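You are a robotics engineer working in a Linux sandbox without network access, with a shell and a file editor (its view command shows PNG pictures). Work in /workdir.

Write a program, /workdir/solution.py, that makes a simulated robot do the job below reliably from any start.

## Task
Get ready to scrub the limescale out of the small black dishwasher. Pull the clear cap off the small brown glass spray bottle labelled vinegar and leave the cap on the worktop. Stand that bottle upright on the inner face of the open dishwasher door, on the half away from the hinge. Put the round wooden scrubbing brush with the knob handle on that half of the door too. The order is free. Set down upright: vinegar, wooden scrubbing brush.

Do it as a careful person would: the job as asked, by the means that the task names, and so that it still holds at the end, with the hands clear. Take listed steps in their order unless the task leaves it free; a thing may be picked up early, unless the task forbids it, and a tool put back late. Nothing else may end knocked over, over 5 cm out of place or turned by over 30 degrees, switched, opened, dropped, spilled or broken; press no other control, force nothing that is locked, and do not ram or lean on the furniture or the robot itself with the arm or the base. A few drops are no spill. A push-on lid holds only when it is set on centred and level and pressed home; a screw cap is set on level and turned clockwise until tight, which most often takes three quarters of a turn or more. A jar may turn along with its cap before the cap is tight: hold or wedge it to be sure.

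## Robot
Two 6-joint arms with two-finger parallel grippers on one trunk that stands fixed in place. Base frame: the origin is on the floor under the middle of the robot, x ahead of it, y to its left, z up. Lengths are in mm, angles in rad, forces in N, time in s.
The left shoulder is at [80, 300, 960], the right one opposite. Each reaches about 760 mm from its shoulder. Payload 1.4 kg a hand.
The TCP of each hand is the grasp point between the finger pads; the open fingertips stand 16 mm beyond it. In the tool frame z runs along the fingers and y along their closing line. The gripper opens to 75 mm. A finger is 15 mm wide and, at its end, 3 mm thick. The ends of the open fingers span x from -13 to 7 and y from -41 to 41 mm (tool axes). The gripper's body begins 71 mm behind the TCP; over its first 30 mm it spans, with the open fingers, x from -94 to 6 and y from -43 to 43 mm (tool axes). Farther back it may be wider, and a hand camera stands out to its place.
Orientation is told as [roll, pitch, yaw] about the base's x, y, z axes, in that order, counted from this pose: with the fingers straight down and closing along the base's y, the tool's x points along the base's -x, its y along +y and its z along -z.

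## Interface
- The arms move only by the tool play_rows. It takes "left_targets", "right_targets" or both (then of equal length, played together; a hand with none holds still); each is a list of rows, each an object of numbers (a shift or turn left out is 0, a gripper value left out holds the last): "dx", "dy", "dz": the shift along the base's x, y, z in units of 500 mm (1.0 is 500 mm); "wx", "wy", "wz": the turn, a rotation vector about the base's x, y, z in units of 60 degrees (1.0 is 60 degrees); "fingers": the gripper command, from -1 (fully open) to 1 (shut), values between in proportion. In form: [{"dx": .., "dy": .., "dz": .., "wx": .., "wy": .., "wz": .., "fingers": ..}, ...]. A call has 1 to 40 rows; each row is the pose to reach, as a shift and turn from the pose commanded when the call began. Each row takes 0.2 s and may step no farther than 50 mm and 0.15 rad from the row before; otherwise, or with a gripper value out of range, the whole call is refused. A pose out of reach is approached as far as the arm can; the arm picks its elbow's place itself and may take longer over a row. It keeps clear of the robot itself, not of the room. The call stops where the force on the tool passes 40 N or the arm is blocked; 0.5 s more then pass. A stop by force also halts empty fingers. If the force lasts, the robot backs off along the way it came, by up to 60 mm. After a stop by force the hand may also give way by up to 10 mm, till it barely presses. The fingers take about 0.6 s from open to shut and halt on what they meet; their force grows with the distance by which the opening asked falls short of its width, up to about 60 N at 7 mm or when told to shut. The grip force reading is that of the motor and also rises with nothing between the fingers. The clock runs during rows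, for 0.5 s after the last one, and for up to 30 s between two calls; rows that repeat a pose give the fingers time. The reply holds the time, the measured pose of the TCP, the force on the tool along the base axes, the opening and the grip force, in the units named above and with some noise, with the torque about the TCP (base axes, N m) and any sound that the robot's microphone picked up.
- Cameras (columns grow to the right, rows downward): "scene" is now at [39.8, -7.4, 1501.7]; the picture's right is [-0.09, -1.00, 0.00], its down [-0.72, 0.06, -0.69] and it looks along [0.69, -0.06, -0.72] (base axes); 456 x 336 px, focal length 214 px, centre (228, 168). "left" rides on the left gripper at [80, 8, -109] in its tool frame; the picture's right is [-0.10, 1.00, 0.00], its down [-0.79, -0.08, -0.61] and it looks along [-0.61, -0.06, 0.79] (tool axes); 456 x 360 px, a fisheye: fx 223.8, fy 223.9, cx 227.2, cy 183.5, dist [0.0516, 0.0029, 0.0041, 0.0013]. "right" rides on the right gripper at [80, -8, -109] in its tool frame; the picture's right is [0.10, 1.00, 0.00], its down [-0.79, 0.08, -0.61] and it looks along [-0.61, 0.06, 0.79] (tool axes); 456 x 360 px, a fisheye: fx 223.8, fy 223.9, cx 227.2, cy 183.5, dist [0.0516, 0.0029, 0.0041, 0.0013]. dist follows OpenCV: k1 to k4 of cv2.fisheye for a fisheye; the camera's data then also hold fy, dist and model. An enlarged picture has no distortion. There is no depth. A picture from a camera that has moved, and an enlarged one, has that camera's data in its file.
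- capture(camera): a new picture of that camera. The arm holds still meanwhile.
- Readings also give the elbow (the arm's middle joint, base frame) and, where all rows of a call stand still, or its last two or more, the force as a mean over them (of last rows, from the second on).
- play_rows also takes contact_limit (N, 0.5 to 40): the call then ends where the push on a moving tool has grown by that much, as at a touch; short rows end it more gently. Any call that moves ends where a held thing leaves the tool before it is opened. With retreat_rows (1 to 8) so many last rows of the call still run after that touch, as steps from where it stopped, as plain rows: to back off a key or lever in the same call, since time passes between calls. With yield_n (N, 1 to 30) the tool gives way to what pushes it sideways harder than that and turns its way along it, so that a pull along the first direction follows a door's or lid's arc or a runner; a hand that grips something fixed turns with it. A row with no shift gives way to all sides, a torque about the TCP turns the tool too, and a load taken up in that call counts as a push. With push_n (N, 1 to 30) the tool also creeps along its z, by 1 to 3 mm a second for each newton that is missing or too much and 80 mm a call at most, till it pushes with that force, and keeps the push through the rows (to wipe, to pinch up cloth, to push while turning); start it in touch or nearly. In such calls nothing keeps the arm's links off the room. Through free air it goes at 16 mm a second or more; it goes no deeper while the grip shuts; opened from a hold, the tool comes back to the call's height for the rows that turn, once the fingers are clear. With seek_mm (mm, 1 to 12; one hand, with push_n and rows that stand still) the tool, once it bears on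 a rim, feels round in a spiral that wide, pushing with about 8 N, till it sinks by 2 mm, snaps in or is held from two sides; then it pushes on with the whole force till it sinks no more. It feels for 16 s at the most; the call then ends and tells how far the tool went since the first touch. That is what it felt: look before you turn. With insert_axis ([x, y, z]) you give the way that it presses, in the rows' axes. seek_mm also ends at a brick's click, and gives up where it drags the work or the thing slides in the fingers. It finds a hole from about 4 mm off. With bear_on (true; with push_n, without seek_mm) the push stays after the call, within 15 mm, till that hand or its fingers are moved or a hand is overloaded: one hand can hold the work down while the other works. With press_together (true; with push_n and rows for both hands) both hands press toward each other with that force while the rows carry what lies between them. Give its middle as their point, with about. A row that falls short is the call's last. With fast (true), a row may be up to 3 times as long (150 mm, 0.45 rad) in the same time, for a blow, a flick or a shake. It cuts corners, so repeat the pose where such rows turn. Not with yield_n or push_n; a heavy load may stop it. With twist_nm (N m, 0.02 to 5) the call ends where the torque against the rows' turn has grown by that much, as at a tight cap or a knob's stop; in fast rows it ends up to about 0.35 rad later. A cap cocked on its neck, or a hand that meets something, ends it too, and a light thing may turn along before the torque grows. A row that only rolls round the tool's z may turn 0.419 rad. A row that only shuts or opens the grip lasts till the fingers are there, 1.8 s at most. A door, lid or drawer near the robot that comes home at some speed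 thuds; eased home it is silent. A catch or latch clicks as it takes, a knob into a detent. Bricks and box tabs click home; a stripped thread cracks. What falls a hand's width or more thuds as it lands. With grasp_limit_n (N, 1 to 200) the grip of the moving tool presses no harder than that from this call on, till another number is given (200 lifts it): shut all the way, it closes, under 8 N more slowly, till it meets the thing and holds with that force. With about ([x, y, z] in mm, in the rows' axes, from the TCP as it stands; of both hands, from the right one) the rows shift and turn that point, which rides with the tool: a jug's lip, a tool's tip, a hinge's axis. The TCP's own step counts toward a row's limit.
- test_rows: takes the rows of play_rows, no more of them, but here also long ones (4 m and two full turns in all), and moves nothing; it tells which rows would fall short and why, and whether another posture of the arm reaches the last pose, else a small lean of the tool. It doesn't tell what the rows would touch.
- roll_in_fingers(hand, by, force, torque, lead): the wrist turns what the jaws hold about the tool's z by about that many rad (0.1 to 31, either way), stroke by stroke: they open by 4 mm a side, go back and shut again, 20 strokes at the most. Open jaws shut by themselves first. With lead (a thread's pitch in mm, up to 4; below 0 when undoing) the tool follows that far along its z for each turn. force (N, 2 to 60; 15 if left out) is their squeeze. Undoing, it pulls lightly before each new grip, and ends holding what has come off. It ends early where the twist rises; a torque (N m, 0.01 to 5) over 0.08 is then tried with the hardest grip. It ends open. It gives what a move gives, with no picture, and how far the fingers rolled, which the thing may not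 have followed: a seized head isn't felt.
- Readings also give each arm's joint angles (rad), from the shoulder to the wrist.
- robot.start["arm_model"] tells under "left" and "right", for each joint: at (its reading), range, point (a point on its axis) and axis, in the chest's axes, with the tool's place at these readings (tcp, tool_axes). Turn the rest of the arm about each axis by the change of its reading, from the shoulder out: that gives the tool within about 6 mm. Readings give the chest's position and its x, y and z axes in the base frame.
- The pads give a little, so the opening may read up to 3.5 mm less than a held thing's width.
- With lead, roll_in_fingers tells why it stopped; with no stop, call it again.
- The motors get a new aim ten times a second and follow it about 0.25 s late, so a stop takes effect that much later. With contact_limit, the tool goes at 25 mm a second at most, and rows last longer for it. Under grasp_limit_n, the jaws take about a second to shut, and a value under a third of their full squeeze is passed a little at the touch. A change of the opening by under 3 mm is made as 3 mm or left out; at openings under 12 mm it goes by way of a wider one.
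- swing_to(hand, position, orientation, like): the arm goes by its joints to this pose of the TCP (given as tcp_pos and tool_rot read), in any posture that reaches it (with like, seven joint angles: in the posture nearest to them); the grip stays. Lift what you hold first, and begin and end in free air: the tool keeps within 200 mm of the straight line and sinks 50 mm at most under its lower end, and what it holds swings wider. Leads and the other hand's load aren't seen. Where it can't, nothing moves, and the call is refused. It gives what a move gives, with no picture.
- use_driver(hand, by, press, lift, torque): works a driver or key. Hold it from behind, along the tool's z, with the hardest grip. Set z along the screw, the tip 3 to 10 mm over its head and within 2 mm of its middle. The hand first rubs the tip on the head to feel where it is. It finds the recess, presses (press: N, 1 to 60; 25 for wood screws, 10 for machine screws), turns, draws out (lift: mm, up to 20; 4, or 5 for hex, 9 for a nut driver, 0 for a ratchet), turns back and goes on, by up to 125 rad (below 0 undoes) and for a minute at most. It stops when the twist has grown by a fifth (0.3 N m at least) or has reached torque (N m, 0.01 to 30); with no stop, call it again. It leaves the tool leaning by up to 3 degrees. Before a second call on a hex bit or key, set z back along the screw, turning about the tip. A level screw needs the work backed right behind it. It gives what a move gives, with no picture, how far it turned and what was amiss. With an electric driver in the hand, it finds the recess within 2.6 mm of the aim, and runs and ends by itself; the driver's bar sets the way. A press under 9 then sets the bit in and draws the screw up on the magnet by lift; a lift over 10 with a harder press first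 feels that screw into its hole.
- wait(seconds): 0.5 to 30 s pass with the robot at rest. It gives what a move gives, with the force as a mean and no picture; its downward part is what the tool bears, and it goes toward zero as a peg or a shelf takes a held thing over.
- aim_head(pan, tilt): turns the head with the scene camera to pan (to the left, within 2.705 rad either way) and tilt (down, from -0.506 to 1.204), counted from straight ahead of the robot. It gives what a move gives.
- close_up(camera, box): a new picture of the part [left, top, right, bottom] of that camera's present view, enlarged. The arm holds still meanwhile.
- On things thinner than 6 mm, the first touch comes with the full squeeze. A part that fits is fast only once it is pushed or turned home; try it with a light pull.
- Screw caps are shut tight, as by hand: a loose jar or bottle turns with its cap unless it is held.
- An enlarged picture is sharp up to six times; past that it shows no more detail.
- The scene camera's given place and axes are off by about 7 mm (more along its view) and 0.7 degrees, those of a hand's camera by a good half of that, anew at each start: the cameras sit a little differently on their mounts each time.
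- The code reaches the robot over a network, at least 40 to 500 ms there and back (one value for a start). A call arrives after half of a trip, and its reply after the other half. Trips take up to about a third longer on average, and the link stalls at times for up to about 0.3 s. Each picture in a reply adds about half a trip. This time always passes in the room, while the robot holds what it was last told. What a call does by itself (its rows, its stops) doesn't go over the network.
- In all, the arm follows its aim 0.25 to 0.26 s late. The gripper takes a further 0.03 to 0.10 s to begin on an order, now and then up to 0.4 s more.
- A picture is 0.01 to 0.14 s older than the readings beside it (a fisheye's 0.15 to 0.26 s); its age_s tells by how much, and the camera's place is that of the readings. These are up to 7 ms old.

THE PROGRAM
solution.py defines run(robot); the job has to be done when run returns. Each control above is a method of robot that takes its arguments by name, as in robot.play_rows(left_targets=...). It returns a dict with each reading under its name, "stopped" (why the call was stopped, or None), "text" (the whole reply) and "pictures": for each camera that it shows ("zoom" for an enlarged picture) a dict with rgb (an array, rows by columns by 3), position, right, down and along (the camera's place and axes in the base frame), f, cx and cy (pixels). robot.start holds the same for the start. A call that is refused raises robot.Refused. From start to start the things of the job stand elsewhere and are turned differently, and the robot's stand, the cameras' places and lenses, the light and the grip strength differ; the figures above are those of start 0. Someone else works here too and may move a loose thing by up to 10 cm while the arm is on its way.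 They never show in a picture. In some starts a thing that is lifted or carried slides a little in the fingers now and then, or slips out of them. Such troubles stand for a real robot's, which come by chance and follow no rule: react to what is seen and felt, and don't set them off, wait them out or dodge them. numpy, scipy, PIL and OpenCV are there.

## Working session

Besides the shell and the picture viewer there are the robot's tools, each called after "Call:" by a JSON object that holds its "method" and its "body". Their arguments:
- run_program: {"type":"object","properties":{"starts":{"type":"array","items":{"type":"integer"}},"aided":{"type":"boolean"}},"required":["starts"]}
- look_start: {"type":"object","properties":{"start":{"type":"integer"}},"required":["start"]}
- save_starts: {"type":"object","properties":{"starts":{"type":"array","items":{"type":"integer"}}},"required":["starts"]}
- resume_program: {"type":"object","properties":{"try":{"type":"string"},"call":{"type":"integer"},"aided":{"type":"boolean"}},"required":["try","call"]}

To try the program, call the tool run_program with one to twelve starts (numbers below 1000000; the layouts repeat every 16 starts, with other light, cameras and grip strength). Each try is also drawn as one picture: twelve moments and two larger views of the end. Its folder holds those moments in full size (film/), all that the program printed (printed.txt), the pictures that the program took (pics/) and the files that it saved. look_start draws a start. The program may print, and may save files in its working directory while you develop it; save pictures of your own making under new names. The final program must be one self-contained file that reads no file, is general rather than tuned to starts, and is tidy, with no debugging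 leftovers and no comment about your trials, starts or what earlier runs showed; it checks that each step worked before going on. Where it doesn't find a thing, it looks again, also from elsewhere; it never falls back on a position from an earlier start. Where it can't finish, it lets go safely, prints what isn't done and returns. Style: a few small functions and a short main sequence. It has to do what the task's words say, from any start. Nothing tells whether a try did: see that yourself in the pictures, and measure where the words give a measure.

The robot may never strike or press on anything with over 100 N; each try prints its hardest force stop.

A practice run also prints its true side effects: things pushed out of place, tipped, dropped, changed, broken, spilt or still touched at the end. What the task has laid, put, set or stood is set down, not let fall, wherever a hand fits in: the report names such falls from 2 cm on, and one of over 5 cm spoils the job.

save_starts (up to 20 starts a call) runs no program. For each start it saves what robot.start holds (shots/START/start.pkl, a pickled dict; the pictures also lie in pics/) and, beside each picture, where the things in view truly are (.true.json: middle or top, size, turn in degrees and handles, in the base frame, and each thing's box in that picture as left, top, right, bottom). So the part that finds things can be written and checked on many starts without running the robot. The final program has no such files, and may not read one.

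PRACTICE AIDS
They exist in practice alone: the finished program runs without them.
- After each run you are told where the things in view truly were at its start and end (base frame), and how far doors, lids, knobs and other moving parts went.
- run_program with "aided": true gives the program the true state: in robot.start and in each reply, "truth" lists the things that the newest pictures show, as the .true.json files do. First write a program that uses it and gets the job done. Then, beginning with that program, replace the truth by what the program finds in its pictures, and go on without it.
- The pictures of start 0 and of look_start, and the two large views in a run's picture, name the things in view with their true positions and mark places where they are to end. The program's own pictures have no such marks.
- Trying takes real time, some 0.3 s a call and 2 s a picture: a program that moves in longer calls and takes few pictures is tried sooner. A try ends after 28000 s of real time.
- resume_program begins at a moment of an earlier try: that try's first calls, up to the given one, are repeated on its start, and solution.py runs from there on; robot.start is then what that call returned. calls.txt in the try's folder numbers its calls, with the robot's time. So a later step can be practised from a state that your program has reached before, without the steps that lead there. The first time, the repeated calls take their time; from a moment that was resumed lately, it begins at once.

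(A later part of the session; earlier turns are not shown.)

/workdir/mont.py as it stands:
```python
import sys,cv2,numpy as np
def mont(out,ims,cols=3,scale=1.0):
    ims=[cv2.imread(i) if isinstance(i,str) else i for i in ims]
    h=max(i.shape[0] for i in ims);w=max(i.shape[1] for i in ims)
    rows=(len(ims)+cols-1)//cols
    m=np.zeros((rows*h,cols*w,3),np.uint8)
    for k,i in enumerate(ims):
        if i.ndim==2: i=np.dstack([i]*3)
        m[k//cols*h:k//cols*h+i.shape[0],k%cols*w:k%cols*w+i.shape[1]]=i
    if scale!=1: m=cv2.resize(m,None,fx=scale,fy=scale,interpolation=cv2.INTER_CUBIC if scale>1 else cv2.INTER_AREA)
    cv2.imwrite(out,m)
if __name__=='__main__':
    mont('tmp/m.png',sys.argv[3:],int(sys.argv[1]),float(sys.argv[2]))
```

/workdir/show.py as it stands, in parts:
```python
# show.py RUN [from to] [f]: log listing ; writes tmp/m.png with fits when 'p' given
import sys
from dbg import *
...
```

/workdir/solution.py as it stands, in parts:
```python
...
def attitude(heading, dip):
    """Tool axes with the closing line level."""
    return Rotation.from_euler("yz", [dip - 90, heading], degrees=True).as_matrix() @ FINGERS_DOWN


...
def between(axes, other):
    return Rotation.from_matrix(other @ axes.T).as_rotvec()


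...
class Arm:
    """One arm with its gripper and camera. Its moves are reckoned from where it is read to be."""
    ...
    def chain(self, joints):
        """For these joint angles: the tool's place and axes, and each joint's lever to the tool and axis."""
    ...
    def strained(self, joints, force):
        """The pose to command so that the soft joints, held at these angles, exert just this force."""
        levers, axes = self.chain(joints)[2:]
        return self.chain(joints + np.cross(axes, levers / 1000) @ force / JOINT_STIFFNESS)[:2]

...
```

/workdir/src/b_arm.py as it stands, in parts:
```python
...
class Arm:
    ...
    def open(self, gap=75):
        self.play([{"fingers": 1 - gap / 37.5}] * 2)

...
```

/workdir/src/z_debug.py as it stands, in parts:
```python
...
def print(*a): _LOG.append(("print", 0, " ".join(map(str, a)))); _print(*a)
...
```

```bash
cd /workdir && sed -i "s|def rundir(a): .*|def rundir(a): return f'/workdir/runs/{a}' if os.path.isdir(f'/workdir/runs/{a}') else sorted(glob.glob(f'/workdir/runs/{a}*'))[-1]|; s|^import sys$|import sys, os|" show.py && cat dbg.py && python3 show.py 008_start0 cf | grep -E "pull|FIT" | cut -c1-230
```

```text
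import numpy as np,cv2,pickle,json,glob,time
from mont import mont
from lib0 import loadpic,tool_axes
exec(open('/workdir/src/a_vision.py').read())
np.set_printoptions(precision=1,suppress=True,linewidth=200)
def draw(c,shape,fit,k=1,im=None):
    if im is None: im=cv2.resize(np.ascontiguousarray(c['rgb'][...,::-1]),None,fx=k,fy=k,interpolation=cv2.INTER_CUBIC)
    for u in project(c,outline(c,shape,fit[0],fit[1])[0]): cv2.circle(im,(int(u[0]*k),int(u[1]*k)),1,(0,255,0),-1)
    return im
def truth(s): return {t['name']:t for t in json.load(open(f'/workdir/shots/{s%16}/pics/000_scene.true.json'))['things']}
  FIT 7 OPEN_FINGERS hand [ 399.2 -480.6 1135.4] d [-1.8 -0.5  3.1] lean [ 46.1 -24.3] 0.99
  FIT 9 OPEN_FINGERS hand [ 334.   518.1 1153.1] d [ 5.2 -0.3  2.5] lean [40.2 23.5] 0.92
  FIT 12 DOOR head [ 551.6  203.6 1008. ] d [ 21.6 -16.4   0. ] lean [0. 0.] 0.84
  FIT 15 BRUSH head [ 605.  -198.1  860. ] d [-35.   21.9   0. ] lean [0. 0.] 0.8 true [600.0, -200.0, 860.0] 0
  FIT 17 BRUSH head [ 605.  -198.1  860. ] d [-35.   21.9   0. ] lean [0. 0.] 0.78 true [600.0, -200.0, 860.0] 0
  FIT 21 BRUSH hand [ 599.9 -198.4  858. ] d [ -5.1  -0.3 -22. ] lean [ 1.7 -1.1] 0.82 true [600.0, -200.0, 860.0] 0
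  FIT 24 BRUSH hand [ 600.4 -199.2  858.3] d [ 0.5 -0.8  0.3] lean [ 1.6 -1.5] 0.77 true [600.0, -200.0, 860.0] 0
  FIT 27 BRUSH hand [ 601.1 -199.6  858.5] d [ 0.7 -0.4  0.2] lean [ 1.5 -1.6] 0.84 true [600.0, -200.0, 860.0] 0
  FIT 33 BRUSH head [ 531.4  134.8 1076.8] d [-3.8  6.9 -0.4] lean [1.8 0.2] 0.42 true [533.0, 130.0, 1075.0] 1
  FIT 34 BRUSH hand [ 532.7  129.  1078.1] d [-2.5  1.1  0.9] lean [ 1.9 -0.5] 0.83 true [533.0, 130.0, 1075.0] 1
  FIT 53 BOTTLE head [ 760.9 -173.3  860. ] d [120.9  46.7   0. ] lean [0. 0.] 0.84 true [757.0, -175.0, 860.0] 0
  FIT 55 BOTTLE head [ 760.8 -173.4  860. ] d [120.8  46.6   0. ] lean [0. 0.] 0.83 true [757.0, -175.0, 860.0] 0
  FIT 58 BOTTLE hand [ 760.8 -169.4  858.7] d [ -0.    3.9 -21.3] lean [ 0.5 -1.8] 0.7 true [757.0, -175.0, 860.0] 0
  FIT 61 BOTTLE hand [ 759.6 -174.   859.6] d [-1.2 -4.5  0.9] lean [ 1.3 -1.8] 0.78 true [757.0, -175.0, 860.0] 0
  FIT 67 BOTTLE hand [ 763.  -173.2  858.5] d [ 3.4  0.8 -1.1] lean [-1.7 -2.2] 0.76 true [757.0, -175.0, 860.0] 0
  FIT 72 BOTTLE hand [ 304.7  -28.6 1024.2] d [-3.7  2.4  1. ] lean [3.5 1.2] 0.57 true [306.0, -32.0, 1024.0] 1
  FIT 77 BOTTLE hand [ 309.8  -41.7 1026.9] d [  5.  -13.1   2.7] lean [-0.8  0.7] 0.61 true [305.0, -32.0, 1024.0] 1
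  FIT 80 BOTTLE hand [ 308.7  -39.8 1028.9] d [-1.1  2.   2.1] lean [-0.8  0.2] 0.58 true [305.0, -32.0, 1024.0] 1
  FIT 82 BOTTLE hand [ 308.   -39.9 1028.1] d [-0.7 -0.1 -0.8] lean [-0.9  2.3] 0.61 true [305.0, -32.0, 1024.0] 1
  FIT 84 BOTTLE hand [ 303.8  -29.4 1024.3] d [-0.9 -0.8  0.1] lean [ 2.4 -1. ] 0.47 true [305.0, -32.0, 1023.0] 1
  FIT 91 CAPPED hand [ 302.9  -32.2 1021. ] d [-1.  -2.8 -3.3] lean [ 2.4 -1. ] 0.62 true [306.0, -34.0, 1021.0] 2
  FIT 100 CAPPED hand [ 302.5  -28.4 1019.4] d [-0.4  3.8 -1.5] lean [ 2.4 -1. ] 0.56 true [306.0, -31.0, 1018.0] 2
108 pull L d-2,2,-9 p308.1,-37.3,1074.2 r-3.5,-74.7,-71.4 F-0.2,7.9,0.0 g42.0 R d1,2,5 p303.3,-17.9,1146.1 r8.2,-47.3,54.7 F3.2,-11.1,0.0 g21.3 
109 pull L d-2,2,-8 p307.9,-37.1,1073.8 r-3.6,-74.6,-71.3 F-1.6,7.9,0.3 g42.0 R d1,2,5 p303.2,-17.6,1146.3 r8.3,-47.4,54.6 F3.0,-11.1,0.1 g21.3 
110 pull L d-2,2,-8 p307.3,-37.0,1073.4 r-3.9,-74.6,-71.0 F-2.0,7.0,0.9 g42.0 R d1,2,5 p303.3,-17.2,1146.2 r8.3,-47.4,54.6 F2.8,-10.2,-0.4 g21.3 
111 pull L d-2,2,-8 p306.8,-36.2,1072.8 r-4.2,-74.5,-70.8 F-2.3,7.4,2.9 g42.0 R d1,1,5 p303.0,-16.5,1146.4 r8.3,-47.5,54.7 F2.5,-11.4,-3.8 g21.3 
112 pull L d-2,2,-8 p306.2,-35.1,1072.4 r-4.6,-74.1,-70.1 F-2.3,8.0,1.2 g42.0 R d1,1,6 p302.6,-15.8,1146.5 r8.4,-47.6,54.7 F3.1,-9.3,-1.5 g21.3 
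113 pull L d-2,3,-8 p306.2,-34.5,1071.6 r-5.0,-73.9,-69.6 F-2.3,7.8,3.4 g42.0 R d1,1,6 p302.9,-15.6,1146.4 r8.5,-47.6,54.7 F3.7,-9.0,-1.3 g21.3 
114 pull L d-3,3,-8 p305.9,-34.4,1071.2 r-5.2,-73.9,-69.4 F0.0,7.1,4.8 g42.0 R d1,1,6 p303.0,-15.5,1146.4 r8.5,-47.6,54.7 F0.4,-12.3,-9.2 g21.3 
115 pull L d-3,3,-8 p305.6,-34.3,1070.7 r-5.6,-73.8,-69.0 F-1.5,5.8,6.1 g42.0 R d1,1,6 p303.1,-15.4,1146.4 r8.5,-47.6,54.6 F1.3,-9.6,-9.3 g21.3 
116 pull L d-3,3,-8 p305.1,-34.2,1070.4 r-6.6,-73.7,-68.3 F0.4,0.1,1.0 g42.0 R d1,1,6 p304.3,-19.6,1142.3 r7.2,-46.4,55.2 F1.2,-0.9,0.5 g21.0 stopped in row 2 (left hand): the arm was blocked (hand on the other arm); the commanded
117 pull L d-3,3,-7 p305.1,-33.4,1068.5 r-7.5,-73.3,-67.3 F-0.7,0.1,0.7 g42.0 R d1,1,6 p304.4,-19.6,1141.4 r7.3,-46.4,55.1 F0.5,0.3,-0.3 g20.7 
118 pull L d-3,3,-7 p302.9,-32.5,1068.0 r-8.0,-73.0,-66.9 F3.3,-1.8,2.7 g42.0 R d1,1,6 p303.7,-19.2,1141.3 r7.7,-46.4,55.0 F0.1,0.7,-1.8 g20.7 
119 pull L d-3,3,-7 p301.4,-31.9,1067.6 r-8.1,-72.7,-66.7 F2.0,-1.9,2.0 g42.0 R d1,1,6 p302.6,-18.7,1141.5 r8.0,-46.4,55.1 F-0.4,0.2,-5.6 g20.7 
120 pull L d-3,3,-7 p300.1,-30.4,1067.7 r-8.8,-72.3,-66.0 F2.6,-2.0,3.2 g42.0 R d0,1,6 p301.9,-18.1,1142.1 r8.7,-46.5,54.7 F0.5,0.4,-4.5 g20.7 
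121 pull L d-3,4,-7 p298.2,-28.8,1067.1 r-8.9,-72.1,-66.0 F2.7,-2.8,4.7 g42.0 R d0,1,6 p300.3,-16.9,1142.3 r8.5,-46.6,55.1 F1.0,1.4,-3.4 g20.7 
122 pull L d-4,4,-7 p296.8,-27.8,1066.7 r-9.1,-71.8,-65.8 F3.2,-2.3,7.2 g42.0 R d0,1,6 p300.2,-17.0,1142.6 r8.9,-46.6,54.9 F-0.2,0.1,-7.3 g20.7 
123 pull L d-4,4,-6 p296.1,-26.0,1066.6 r-9.6,-71.5,-65.3 F2.1,-2.2,5.8 g42.0 R d0,1,6 p298.9,-16.6,1143.3 r9.0,-46.6,55.1 F-1.9,0.4,-12.1 g20.4 
124 pull L d-4,4,-6 p293.4,-24.9,1066.9 r-9.7,-71.2,-65.3 F4.4,-2.8,8.2 g42.0 R d0,1,6 p298.4,-16.2,1144.1 r9.2,-46.7,55.0 F-1.3,0.5,-11.4 g20.4 
125 pull L d-4,4,-6 p292.3,-22.9,1067.3 r-10.0,-71.2,-65.2 F1.7,-3.0,8.6 g42.0 R d0,0,6 p296.7,-16.3,1145.7 r9.2,-47.0,55.1 F7.3,6.3,-0.2 g20.4 
126 pull L d-4,4,-6 p290.4,-21.9,1066.5 r-10.0,-70.8,-65.3 F2.0,-2.4,8.2 g42.0 R d-0,0,6 p296.0,-16.4,1145.8 r9.4,-47.0,55.3 F-0.8,0.9,-13.0 g20.1 
127 pull L d-4,4,-6 p288.9,-21.0,1066.5 r-10.2,-70.4,-65.2 F1.8,-3.2,9.2 g42.0 R d-0,0,6 p295.2,-15.7,1146.8 r9.5,-47.1,55.2 F2.4,2.5,-9.6 g20.1 
128 pull L d-4,4,-6 p259.4,12.4,984.3 r-20.2,-51.5,-54.8 F0.4,-0.7,0.5 g42.0 R d-0,0,6 p303.2,-10.3,1221.1 r2.2,-63.0,61.2 F-2.6,-1.4,-3.1 g19.5  heardpop
  FIT 161 BOTTLE head [ 549.5  263.3 1051.9] d [  6.8  11.  -12.3] lean [-1.4 -6.9] 0.38 true [537.0, 252.0, 1058.0] 3
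  FIT 162 BOTTLE hand [ 536.3  254.3 1065.6] d [-6.4  2.   1.4] lean [ 0.2 -1.2] 0.44 true [537.0, 252.0, 1058.0] 3
```

```bash
cd /workdir && python3 - <<'E'
import pickle
L=pickle.load(open('runs/008_start0/log.pkl','rb'))
for e in L:
    if e[0]=='call' and e[1] in (116,128): print(e[4]['text'][:1500]); print(e[4]['stopped']); print([k for k in e[4]])
E
python3 show.py 008_start1 cf | grep -E "pull|FIT|shut" | cut -c1-230 | tail -n +9
```

```text
t: 137.3
left_tcp_pos: [305.1, -34.2, 1070.4]
left_tool_rot: [-0.115, -1.286, -1.192]
left_ft_force: [0.4, 0.1, 1.0]
left_ft_torque: [-0.06, -0.07, 0.0]
left_finger_gap: 42.0
left_grasp_force: 59.6
left_joint angles: [0.742, -0.216, 0.0, 2.166, -0.047, 1.026, -0.143]
left_elbow: [33.2, 325.1, 1217.8]
right_tcp_pos: [304.3, -19.6, 1142.3]
right_tool_rot: [0.125, -0.809, 0.963]
right_ft_force: [1.2, -0.9, 0.5]
right_ft_torque: [-0.01, -0.04, 0.05]
right_finger_gap: 21.0
right_grasp_force: 19.8
right_joint angles: [0.749, -0.033, 0.0, 1.361, 1.033, 1.292, -0.154]
right_elbow: [67.9, -291.9, 1224.1]
left joints allow a turn about the tool's z of: [1.92, -2.269]
right joints allow a turn about the tool's z of: [2.269, -1.92]
chest position: [-0.1, 0.0, 959.9]
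chest axes: [[1.0, 0.0, 0.0], [0.0, 1.0, 0.0], [0.0, 0.0, 1.0]]
head pan, tilt: [0.012, 0.97]
stops so far: 1
stopped in row 2 (left hand): the arm was blocked (hand on the other arm); the commanded pose is now the measured one
stopped in row 2 (left hand): the arm was blocked (hand on the other arm); the commanded pose is now the measured one
['stopped', 'text', 't', 'left_tcp_pos', 'left_tool_rot', 'left_ft_force', 'left_ft_torque', 'left_finger_gap', 'left_grasp_force', 'left_joint angles', 'left_elbow', 'right_tcp_pos', 'right_tool_rot', 'right_ft_force', 'right_ft_torque', 'right_finger_gap', 'right_grasp_force', 'right_joint angles', 'right_elbow', "left joints allow a turn about the tool's z of", "right joints allow a turn about the tool's z of", 'chest position', 'chest axes', 'head pan, tilt', 'stops so far', 'stopped in row 2 (left hand)', 'truth']
t: 149.6
left_tcp_pos: [259.4, 12.4, 984.3]
left_tool_rot: [-0.353, -0.899, -0.957]
left_ft_force: [0.4, -0.7, 0.5]
left_ft_torque: [-0.14, -0.04, -0.02]
left_finger_gap: 42.0
left_grasp_force: 59.9
left_joint angles: [0.745, -0.232, 0.0, 2.25, 0.288, 1.058, -0.15]
left_elbow: [30.0, 327.9, 1217.1]
right_tcp_pos: [303.2, -10.3, 1221.1]
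right_tool_rot: [0.038, -1.099, 1.068]
right_ft_force: [-2.6, -1.4, -3.1]
right_ft_torque: [-0.07, 0.04, 0.02]
right_finger_gap: 19.5
right_grasp_force: 23.0
right_joint angles: [0.75, -0.126, 0.0, 1.306, 0.888, 1.25, -0.15]
right_elbow: [50.0, -309.1, 1222.1]
left joints allow a turn about the tool's z of: [1.92, -2.269]
right joints allow a turn about the tool's z of: [2.269, -1.92]
chest position: [-0.1, 0.0, 959.9]
chest axes: [[1.0, 0.0, 0.0], [0.0, 1.0, 0.0], [0.0, 0.0, 1.0]]
head pan, tilt: [0.012, 0.97]
heard: pop
stops so far: 1
None
['stopped', 'text', 't', 'left_tcp_pos', 'left_tool_rot', 'left_ft_force', 'left_ft_torque', 'left_finger_gap', 'left_grasp_force', 'left_joint angles', 'left_elbow', 'right_tcp_pos', 'right_tool_rot', 'right_ft_force', 'right_ft_torque', 'right_finger_gap', 'right_grasp_force', 'right_joint angles', 'right_elbow', "left joints allow a turn about the tool's z of", "right joints allow a turn about the tool's z of", 'chest position', 'chest axes', 'head pan, tilt', 'heard', 'stops so far', 'truth']
32 shut R d0,0,0 p594.8,-150.3,952.9 r3.1,-72.0,11.7 F-3.0,-0.4,0.5 g29.5 
  FIT 37 BRUSH head [ 519.6  174.2 1083.7] d [-17.4  -6.1  10.1] lean [-0.6  3.2] 0.4 true [546.0, 178.0, 1054.0] 7
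  FIT 38 BRUSH hand [ 539.9  184.7 1076. ] d [2.9 4.4 2.4] lean [3.3 3.3] 0.83 true [546.0, 178.0, 1054.0] 7
  FIT 60 BOTTLE head [ 658.2 -239.2  860. ] d [ 18.2 -19.2   0. ] lean [0. 0.] 0.93 true [651.0, -243.0, 860.0] 0
  FIT 62 BOTTLE head [ 658.3 -239.2  860. ] d [ 18.3 -19.2   0. ] lean [0. 0.] 0.89 true [651.0, -243.0, 860.0] 0
  FIT 66 BOTTLE hand [ 656.4 -237.3  877.1] d [-1.9  1.9 -2.9] lean [-4.7 -1.8] 0.83 true [651.0, -243.0, 860.0] 0
  FIT 69 BOTTLE hand [ 656.4 -240.9  875.6] d [-0.  -3.7 -1.5] lean [-5.4 -1.9] 0.86 true [651.0, -243.0, 860.0] 0
  FIT 72 BOTTLE hand [ 655.7 -242.6  874. ] d [-0.7 -1.7 -1.7] lean [-5.1 -1.7] 0.85 true [651.0, -243.0, 860.0] 0
74 shut R d0,0,0 p646.5,-245.0,969.3 r3.9,-69.8,2.0 F-3.6,-0.1,0.0 g21.4 
  FIT 79 BOTTLE hand [ 309.6  -23.7 1022.3] d [2.1 8.3 0.1] lean [ 0.2 -2.7] 0.72 true [316.0, -37.0, 1008.0] 1
  FIT 84 BOTTLE hand [ 306.8  -41.4 1033.5] d [ -2.8 -17.7  11.2] lean [ 0.4 -9.9] 0.62 true [316.0, -37.0, 1007.0] 1
  FIT 87 BOTTLE hand [ 310.8  -39.1 1028.9] d [ 4.   2.3 -4.7] lean [ 1.5 -1.7] 0.6 true [316.0, -37.0, 1007.0] 1
  FIT 90 BOTTLE hand [ 303.7  -51.6 1028.7] d [ -7.  -12.5  -0.1] lean [-0.1  4.1] 0.61 true [315.0, -37.0, 1007.0] 1
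92 shut L d0,0,0 p303.7,-49.7,1078.7 r-3.2,-75.1,-72.2 F0.8,0.7,0.3 g41.8 
  FIT 93 BOTTLE hand [ 308.7  -24.1 1023.3] d [-0.8 -0.4  0.9] lean [ 0.2 -4.1] 0.56 true [316.0, -37.0, 1008.0] 2
  FIT 102 CAPPED hand [ 312.   -23.3 1020. ] d [ 3.3  0.8 -3.2] lean [ 0.2 -4.1] 0.62 true [316.0, -40.0, 1006.0] 3
  FIT 112 CAPPED hand [ 328.8   -0.5 1010.2] d [16.8 22.8 -9.8] lean [ 0.2 -4.1] 0.49 true [332.0, -20.0, 996.0] 5
122 shut R d0,0,0 p314.6,-16.7,1138.4 r7.8,-50.3,52.7 F0.9,-16.6,1.6 g19.8 
123 pull L d-1,2,-9 p315.8,-36.1,1067.3 r-11.1,-72.8,-60.7 F2.1,13.3,0.8 g41.8 R d1,2,6 p314.7,-16.5,1138.2 r7.9,-50.2,52.6 F-1.8,-16.3,-2.2 g19.6 
124 pull L d-1,2,-9 p315.7,-35.9,1066.9 r-11.2,-72.8,-60.5 F2.3,11.4,0.1 g41.8 R d1,1,6 p314.8,-16.3,1138.4 r7.8,-50.3,52.7 F2.1,-14.3,1.1 g19.6 
125 pull L d-2,2,-8 p314.9,-34.5,1065.5 r-11.0,-72.5,-60.5 F2.5,12.0,-0.4 g41.8 R d1,1,6 p314.7,-15.5,1138.1 r8.0,-50.3,52.7 F2.1,-13.9,1.8 g19.6 
126 pull L d-2,2,-8 p314.7,-34.3,1065.2 r-11.2,-72.5,-60.4 F2.9,11.0,2.9 g41.8 R d1,1,6 p314.7,-15.3,1138.2 r8.0,-50.3,52.8 F-0.2,-14.4,-3.9 g19.6 
127 pull L d-2,3,-8 p314.4,-31.7,1061.5 r-11.9,-71.4,-59.2 F-1.6,1.4,0.4 g41.8 R d1,1,6 p312.3,-23.5,1132.3 r7.2,-48.1,52.6 F-0.7,-0.4,1.0 g16.4 stopped in row 2 (left hand): the arm was blocked (hand on the other arm); the comman
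128 pull L d-2,3,-8 p314.4,-30.9,1060.2 r-12.1,-71.1,-58.8 F0.0,0.3,0.6 g41.8 R d1,1,6 p312.5,-22.8,1132.0 r7.3,-48.2,52.5 F0.9,0.2,0.6 g15.8 
129 pull L d-2,3,-8 p314.0,-30.9,1059.3 r-12.4,-70.9,-58.5 F0.5,-0.4,2.8 g41.8 R d1,1,6 p312.6,-23.0,1131.9 r7.3,-48.1,52.5 F1.1,0.2,-1.1 g15.7 
130 pull L d-2,3,-8 p313.7,-30.3,1058.5 r-12.3,-70.7,-58.6 F-0.7,0.3,1.3 g41.8 R d1,1,6 p312.1,-23.2,1131.8 r7.4,-48.0,52.5 F2.3,0.0,-0.1 g15.1 
131 pull L d-2,3,-8 p313.2,-30.0,1058.1 r-12.3,-70.6,-58.6 F2.2,-1.5,4.5 g41.8 R d1,1,6 p311.7,-22.9,1132.1 r7.3,-48.0,52.6 F0.0,-1.3,-2.4 g15.1 
132 pull L d-3,3,-8 p312.8,-29.5,1057.3 r-12.5,-70.4,-58.4 F0.7,-0.4,3.5 g41.8 R d1,1,6 p311.2,-22.8,1132.1 r7.5,-48.0,52.5 F2.2,0.0,-2.6 g14.9 
133 pull L d-3,3,-7 p311.9,-28.6,1056.2 r-12.8,-69.9,-58.2 F1.2,-1.2,4.4 g41.8 R d1,1,6 p311.0,-22.8,1131.7 r7.7,-47.9,52.4 F1.9,0.3,-2.6 g14.6 
134 pull L d-3,4,-7 p311.3,-27.7,1055.9 r-12.3,-69.8,-58.7 F2.4,-0.9,4.5 g41.8 R d0,1,6 p310.9,-22.6,1132.1 r7.7,-48.0,52.4 F2.2,1.7,-3.4 g14.6 
135 pull L d-3,4,-7 p288.7,-3.2,997.3 r-18.6,-56.3,-52.2 F-0.9,0.5,-0.2 g41.8 R d0,1,6 p321.2,-7.5,1184.5 r4.8,-60.3,55.9 F0.4,0.4,0.4 g0.0 stopped in row 2 (right hand): the held thing left the tool; the commanded pose is now the
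  FIT 167 BOTTLE head [ 561.2  322.6 1031.1] d [ 16.4  16.4 -32.9] lean [ 0.2 -4. ] 0.33 true [546.0, 307.0, 1040.0] 4
  FIT 168 BOTTLE hand [ 549.   312.4 1061.3] d [ 4.2  6.2 -2.7] lean [ 3.5 -0.3] 0.5 true [546.0, 307.0, 1040.0] 4
```

```bash
cd /workdir && python3 show.py 008_start10 fp | tail -12; ls runs/008_start0 runs/008_start0/film
```

```text
  FIT 57 BOTTLE head [756.3 -65.7 860. ] d [116.3 154.3   0. ] lean [0. 0.] 0.88 true [756.0, -61.0, 860.0] 0
  FIT 61 BOTTLE hand [761.8 -62.5 869. ] d [  5.4   3.3 -11. ] lean [-2.9  1.8] 0.67 true [756.0, -61.0, 860.0] 0
  FIT 64 BOTTLE hand [761.3 -63.6 869.4] d [-0.5 -1.1  0.3] lean [-2.6  2. ] 0.76 true [756.0, -61.0, 860.0] 0
  FIT 68 BOTTLE hand [764.3 -64.7 869. ] d [ 3.  -1.2 -0.3] lean [-3.6  1.9] 0.6 true [756.0, -61.0, 860.0] 0
  FIT 76 BOTTLE hand [ 313.   -34.9 1020.4] d [ 3.9 -4.   1.8] lean [-1.8  3. ] 0.53 true [306.0, -37.0, 1012.0] 0
  FIT 81 BOTTLE hand [ 311.9  -48.  1012.3] d [ -1.1 -13.2  -8.1] lean [-0.7  2.7] 0.57 true [305.0, -37.0, 1012.0] 0
  FIT 84 BOTTLE hand [ 311.9  -43.4 1014. ] d [0.  4.6 1.7] lean [-1.   1.4] 0.64 true [305.0, -37.0, 1012.0] 0
  FIT 89 BOTTLE hand [ 310.8  -41.3 1013.3] d [-1.1  2.1 -0.7] lean [-1.   1.1] 0.64 true [305.0, -37.0, 1011.0] 0
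  FIT 92 BOTTLE hand [ 313.   -33.8 1018.9] d [-0.   1.1 -1.5] lean [-3.5 -0.1] 0.45 true [305.0, -37.0, 1011.0] 0
  FIT 100 CAPPED hand [ 316.5  -30.9 1014.3] d [ 3.6  2.8 -4.7] lean [-3.5 -0.1] 0.56 true [306.0, -38.0, 1009.0] 0
  FIT 110 CAPPED hand [ 316.2  -23.1 1025.3] d [-0.4  7.8 11. ] lean [-3.5 -0.1] 0.18 true [323.0, -21.0, 999.0] 3
   PRINT 110 TROUBLE lost
runs/008_start0:
calls.txt
film
film.png
log.pkl
pics
printed.txt
solution.py

runs/008_start0/film:
00_0s.png
01_15s.png
02_29s.png
03_46s.png
04_62s.png
05_81s.png
06_102s.png
07_121s.png
08_144s.png
09_170s.png
10_200s.png
11_216s.png
```

```bash
cd /workdir && python3 show.py 008_start10 p 75 120; python3 -c "
import cv2
print(cv2.imread('runs/008_start0/film/08_144s.png').shape)"; ls runs/008_start10/film runs/008_start1/film
```

```text
   PRINT 110 TROUBLE lost
(400, 640, 3)
runs/008_start1/film:
00_0s.png
01_17s.png
02_37s.png
03_50s.png
04_72s.png
05_85s.png
06_115s.png
07_130s.png
08_163s.png
09_193s.png
10_238s.png
11_254s.png

runs/008_start10/film:
00_0s.png
01_10s.png
02_22s.png
03_33s.png
04_49s.png
05_59s.png
06_77s.png
07_89s.png
08_109s.png
09_117s.png
10_137s.png
11_145s.png
```

View /workdir/tmp/m.png

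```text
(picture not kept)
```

View /workdir/runs/008_start10/film.png

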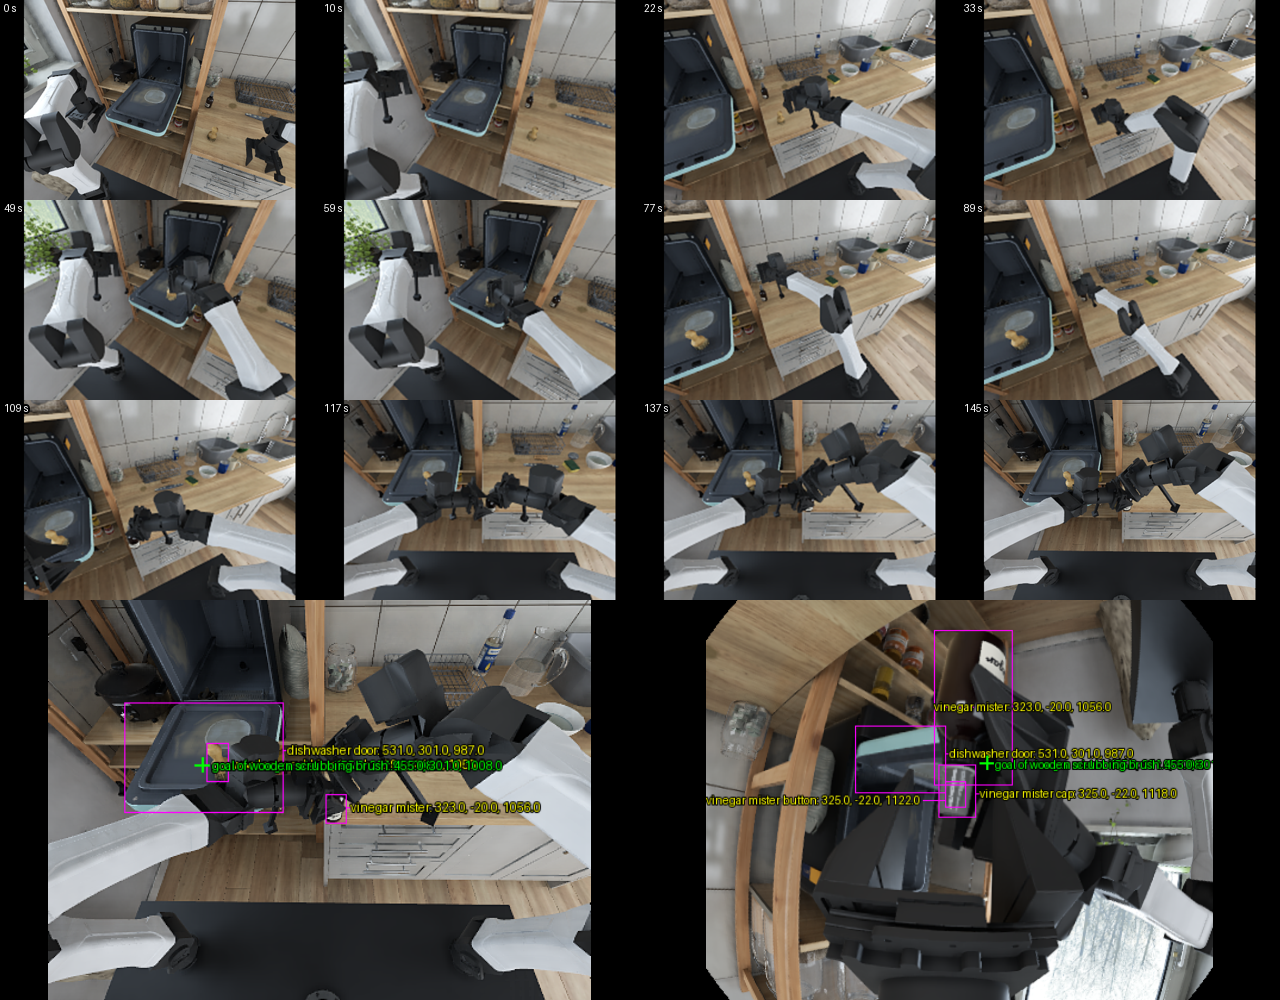

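```bash
cd /workdir && ls runs/008_start10/pics | head -80; cat lib0.py; python3 - <<'E'
import pickle
s=pickle.load(open('shots/0/start.pkl','rb'))
for k,v in s['arm_model']['right'].items(): print(k,v)
E
```

```text
000_left.json
000_left.png
000_right.json
000_right.png
000_scene.json
000_scene.png
009_right.json
009_right.png
011_left.json
011_left.png
013_scene.json
013_scene.png
014_zoom.json
014_zoom.png
016_scene.json
016_scene.png
017_zoom.json
017_zoom.png
019_zoom.json
019_zoom.png
023_right.json
023_right.png
027_right.json
027_right.png
030_right.json
030_right.png
038_scene.json
038_scene.png
039_zoom.json
039_zoom.png
040_right.json
040_right.png
064_scene.json
064_scene.png
065_zoom.json
065_zoom.png
067_zoom.json
067_zoom.png
072_right.json
072_right.png
076_right.json
076_right.png
081_right.json
081_right.png
091_right.json
091_right.png
095_scene.json
095_scene.png
097_left.json
097_left.png
101_left.json
101_left.png
106_left.json
106_left.png
110_right.json
110_right.png
119_right.json
119_right.png
131_right.json
131_right.png
import numpy as np, cv2, pickle
from scipy.spatial.transform import Rotation as Rot
DOWN=np.diag([-1.,1.,-1.]); UP=np.array([0,0,1.])
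BASE={'left':np.array([60.,300,960]),'right':np.array([60.,-300,960])}
def tool_axes(rpy): return Rot.from_euler('xyz',rpy).as_matrix()@DOWN
def heading(yaw,dip): return tool_axes([0,np.radians(dip-90),np.radians(yaw)])
def rpy(R): return Rot.from_matrix(R@DOWN).as_euler('xyz').tolist()
def project(c,X):
    d=np.asarray(X,float)-c['position']
    x,y,z=d@c['right'],d@c['down'],d@c['along']
    if 'dist' in c:
        r=np.hypot(x,y)+1e-9; th=np.arctan2(r,z); k=c['dist']
        s=th*(1+k[0]*th**2+k[1]*th**4+k[2]*th**6+k[3]*th**8)/r
    else: s=1/z
    return np.stack([c['cx']+c['f']*x*s,c['cy']+c.get('fy',c['f'])*y*s],-1)
def ray(c,uv):
    uv=np.asarray(uv,float)
    x=(uv[...,0]-c['cx'])/c['f'];y=(uv[...,1]-c['cy'])/c.get('fy',c['f'])
    if 'dist' in c:
        td=np.hypot(x,y)+1e-9;th=td.copy();k=c['dist']
        for _ in range(10): th=td/(1+k[0]*th**2+k[1]*th**4+k[2]*th**6+k[3]*th**8)
        x,y=x*np.tan(th)/td,y*np.tan(th)/td
    return x[...,None]*c['right']+y[...,None]*c['down']+c['along']
def on_plane(c,uv,z):
    d=ray(c,uv); return c['position']+d*((z-c['position'][2])/d[...,2])[...,None]
def ik(hand,p,R):
    W=np.asarray(p,float)-R@[44.,0,166.3]-BASE[hand]
    az=np.arctan2(W[1],W[0]); A=Rot.from_euler('z',-az).as_matrix()
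    Rl=A@R; z=Rl[:,2]; d=np.array([z[0],z[2]]); d/=np.linalg.norm(d)
    P=np.array([np.hypot(W[0],W[1])-20,W[2]])-74*d
    L=np.linalg.norm(P); a,b=264.,252.2
    c=(L*L-a*a-b*b)/(2*a*b)
    if abs(c)>1: return None,L
    bend=np.arccos(c); q1=np.arctan2(P[0],P[1])-np.arctan2(b*np.sin(bend),a+b*np.cos(bend))
    q3=bend+0.2403; q4=np.arctan2(d[0],d[1])%(2*np.pi)-q1-q3
    q5=np.arcsin(z[1]); n=np.array([d[1],0,-d[0]])
    q6=np.arctan2(np.cross(n,Rl[:,0])@z,n@Rl[:,0])
    return np.array([az,q1,q3,q4,q5,q6]),L
def loadpic(path):
    import json
    c={k:(np.array(v) if isinstance(v,list) else v) for k,v in json.load(open(path[:-4]+'.json')).items()}
    c['rgb']=cv2.imread(path)[...,::-1].copy(); return c
class Bot:
    def __init__(s,robot): s.r=robot; s.now=dict(robot.start); s.T={}; s.note(robot.start)
    def note(s,r):
        s.now.update(r)
        for t in r.get('truth',[]): s.T[t['name']]=t
        return r
    def call(s,n,**k): return s.note(getattr(s.r,n)(**k))
    def pose(s,h): return np.array(s.now[h+'_tcp_pos']),tool_axes(s.now[h+'_tool_rot'])
    def move(s,h,p,R=None,step=30,hold=1,fingers=None,**kw):
        p0,R0=s.pose(h); R=R0 if R is None else R
        d=np.asarray(p,float)-p0; w=Rot.from_matrix(R@R0.T).as_rotvec()
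        n=int(max(np.linalg.norm(d)/step,np.linalg.norm(w)/0.12))+1
        rows=[dict(zip(('dx','dy','dz','wx','wy','wz'),map(float,np.r_[d/500,w/(np.pi/3)]*min(i,n)/n))) for i in range(1,n+1+hold)]
        if fingers is not None: rows[0]['fingers']=fingers
        r=s.call('play_rows',**{h+'_targets':rows},**kw)
        p1,R1=s.pose(h)
        print(h,'move',np.round(p),'err',np.round(p1-p,1),np.round(np.degrees(Rot.from_matrix(R1@R.T).as_rotvec()),1),'F',r[h+'_ft_force'],'gap',r[h+'_finger_gap'],r[h+'_grasp_force'],r['stopped'],[(k,v) for k,v in r.items() if 'reach' in k])
        return r
    def grip(s,h,f,n=1,**kw):
        r=s.call('play_rows',**{h+'_targets':[{'fingers':f}]*n},**kw)
        print(h,'grip',f,r[h+'_tcp_pos'],'F',r[h+'_ft_force'],'gap',r[h+'_finger_gap'],r[h+'_grasp_force'],r['stopped'],[(k,v) for k,v in r.items() if 'sound' in k]); return r
    def cap(s,c): return s.call('capture',camera=c)['pictures'][c]
    def zoom(s,c,box): return s.call('close_up',camera=c,box=[int(b) for b in box])['pictures']['zoom']
at [-0.00419, 0.46705, 0.0, 1.62909, 1.04493, 1.56434, -0.00454]
range [[-2.58309, 3.01942], [-1.53589, 2.05949], [0.0, 0.0], [0.03491, 3.05433], [-1.53589, 1.53589], [0.03491, 3.10669], [-2.05949, 2.05949]]
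point [[60.0, -300.0, -40.9], [80.0, -300.1, 0.0], [80.0, -300.1, 0.0], [198.9, -300.6, 235.7], [440.9, -301.6, 164.8], [480.5, -301.8, 90.8], [441.0, -301.4, 55.5]]
axis [[0.0, 0.0, 1.0], [0.0042, 1.0, 0.0], [0.0, 0.0, 0.0], [0.0042, 1.0, 0.0], [0.0042, 1.0, 0.0], [-1.0, 0.0042, -0.0005], [0.0005, 0.0065, -1.0]]
slides [False, False, False, False, False, False, False]
tcp [397.0, -300.5, -75.6]
tool_axes [[-1.0, -0.0002, -0.0005], [-0.0002, 1.0, 0.0065], [0.0005, 0.0065, -1.0]]
```

```bash
cd /workdir && cat > tmp/clear.py <<'E'
import numpy as np, pickle, itertools, types
import sys; sys.path.insert(0,'/workdir')
import solution as S, lib0
from scipy.optimize import minimize, nnls
np.set_printoptions(precision=2,suppress=True,linewidth=200)
def parts(g):
    f=np.array([(x,g/2+y,16) for x in(-5,6) for y in(0,3)]+[(x,g/2+y,z) for x in(-80,6) for y in (0,30) for z in (-71,-60)],float)
    return [f,f*[1,-1,1],np.array(list(itertools.product((-94,6),(-43,43),(-101,-71))),float)]
def dist(A,B):
    D=(A[:,None]-B[None]).reshape(-1,3); w=nnls(np.vstack([D.T,1e4*np.ones(len(D))]),[0,0,0,1e4])[0]; return np.linalg.norm(w@D)
def clear(hL,dL,dR,diff,gR,hR=121,gL=42):
    L=[p@S.attitude(-diff/2,dL).T+[0,0,hL] for p in parts(gL)]; R=[p@S.attitude(diff/2,dR).T+[0,0,hR] for p in parts(gR)]
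    return min(dist(a,b) for a in L for b in R)
if __name__=='__main__':
  for hL,dL in ((50,15),(45,15),(50,10),(40,15),(45,10)):
    for dR in (45,40,35):
        print(hL,dL,dR,[ (diff,round(clear(hL,dL,dR,diff,45))) for diff in (135,150,165,180)])
  print('handover',[ (diff,round(clear(50,15,20,diff,21,95,75))) for diff in (135,150,165,180)])
  st=pickle.load(open('shots/0/start.pkl','rb')); rb=types.SimpleNamespace(start=st)
  for M in ([310,-30,1020],[290,0,1060],[320,0,1080],[290,0,1100],[260,0,1080]):
    for side,h,hd,dip in (('left',50,-75,15),('left',50,-90,12),('right',95,90,20),('right',121,60,45),('right',121,90,42)):
        a=S.Arm(rb,side); q,Lw=lib0.ik(side,np.array(M)+[0,0,h],S.attitude(hd,dip))
        best=None
        for s5 in (1,-1):
          for s6 in (1,-1):
            j=np.array([q[0],q[1],0,q[2],q[3],np.pi/2+s5*q[4],s6*q[5]]); p,ax=a.chain(j)[:2]
            e=np.linalg.norm(ax-S.attitude(hd,dip))
            if best is None or e<best[0]: best=(e,j,p,ax)
        e,j,p,ax=best; p2,ax2=a.strained(j,np.array([0,0,25.])*(1 if side=='right' else -1))
        print(M,side,hd,dip,j,round(Lw),'snap',(p2-p).round(),np.degrees(np.linalg.norm(S.between(ax,ax2))).round())
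E
python3 tmp/clear.py
```

```text
50 15 45 [(135, 0), (150, 0), (165, 0), (180, 4)]
50 15 40 [(135, 0), (150, 0), (165, 0), (180, 4)]
50 15 35 [(135, 0), (150, 0), (165, 0), (180, 5)]
45 15 45 [(135, 2), (150, 1), (165, 2), (180, 7)]
45 15 40 [(135, 2), (150, 1), (165, 2), (180, 7)]
45 15 35 [(135, 2), (150, 2), (165, 2), (180, 7)]
50 10 45 [(135, 4), (150, 3), (165, 5), (180, 10)]
50 10 40 [(135, 4), (150, 3), (165, 5), (180, 10)]
50 10 35 [(135, 4), (150, 3), (165, 5), (180, 10)]
40 15 45 [(135, 4), (150, 3), (165, 4), (180, 9)]
40 15 40 [(135, 4), (150, 3), (165, 4), (180, 10)]
40 15 35 [(135, 4), (150, 3), (165, 5), (180, 10)]
45 10 45 [(135, 6), (150, 5), (165, 8), (180, 13)]
45 10 40 [(135, 6), (150, 5), (165, 8), (180, 13)]
45 10 35 [(135, 6), (150, 5), (165, 8), (180, 13)]
handover [(135, 7), (150, 12), (165, 17), (180, 20)]
[310, -30, 1020] left -75 15 [-0.72 -0.22  0.    2.19 -0.09  1.01 -0.17] 290 snap [ -89.  -65. -165.] 43.0
[310, -30, 1020] left -90 12 [-0.61 -0.12  0.    2.12 -0.08  0.65 -0.29] 304 snap [ -68.  -32. -141.] 37.0
[310, -30, 1020] right 90 20 [ 0.48 -0.17  0.    1.83  0.59  0.58 -0.59] 362 snap [-19.  12. 132.] 32.0
[310, -30, 1020] right 60 45 [ 0.76 -0.03  0.    1.35  1.06  1.37 -0.21] 438 snap [ 13.  23. 144.] 32.0
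[310, -30, 1020] right 90 42 [ 0.61  0.1   0.    1.19  1.28  0.92 -0.76] 459 snap [ -6.  24. 110.] 27.0
[290, 0, 1060] left -75 15 [-0.68 -0.37  0.    2.13  0.13  0.97 -0.18] 302 snap [ -80.  -52. -158.] 42.0
[290, 0, 1060] left -90 12 [-0.57 -0.26  0.    2.07  0.14  0.6  -0.32] 314 snap [ -57.  -20. -132.] 36.0
[290, 0, 1060] right 90 20 [ 0.6  -0.17  0.    1.69  0.62  0.69 -0.46] 387 snap [-24.   5. 147.] 35.0
[290, 0, 1060] right 60 45 [ 0.88  0.1   0.    1.03  1.24  1.45 -0.12] 477 snap [  8.  16. 143.] 32.0
[290, 0, 1060] right 90 42 [ 0.73  0.21  0.    0.88  1.41  0.98 -0.64] 490 snap [-11.  18. 115.] 28.0
[320, 0, 1080] left -75 15 [-0.61 -0.27  0.    1.98  0.2   0.9  -0.21] 333 snap [ -76.  -40. -157.] 41.0
[320, 0, 1080] left -90 12 [-0.51 -0.16  0.    1.9   0.23  0.55 -0.35] 348 snap [ -50.  -12. -132.] 35.0
[320, 0, 1080] right 90 20 [ 0.55 -0.04  0.    1.48  0.74  0.64 -0.51] 420 snap [-30.   3. 142.] 34.0
[320, 0, 1080] right 60 45 [ 0.8   0.29  0.    0.67  1.41  1.4  -0.17] 504 snap [  3.  12. 139.] 32.0Traceback (most recent call last):
  File "/workdir/tmp/clear.py", line 26, in <module>
    j=np.array([q[0],q[1],0,q[2],q[3],np.pi/2+s5*q[4],s6*q[5]]); p,ax=a.chain(j)[:2]
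                ~^^^
TypeError: 'NoneType' object is not subscriptable
```

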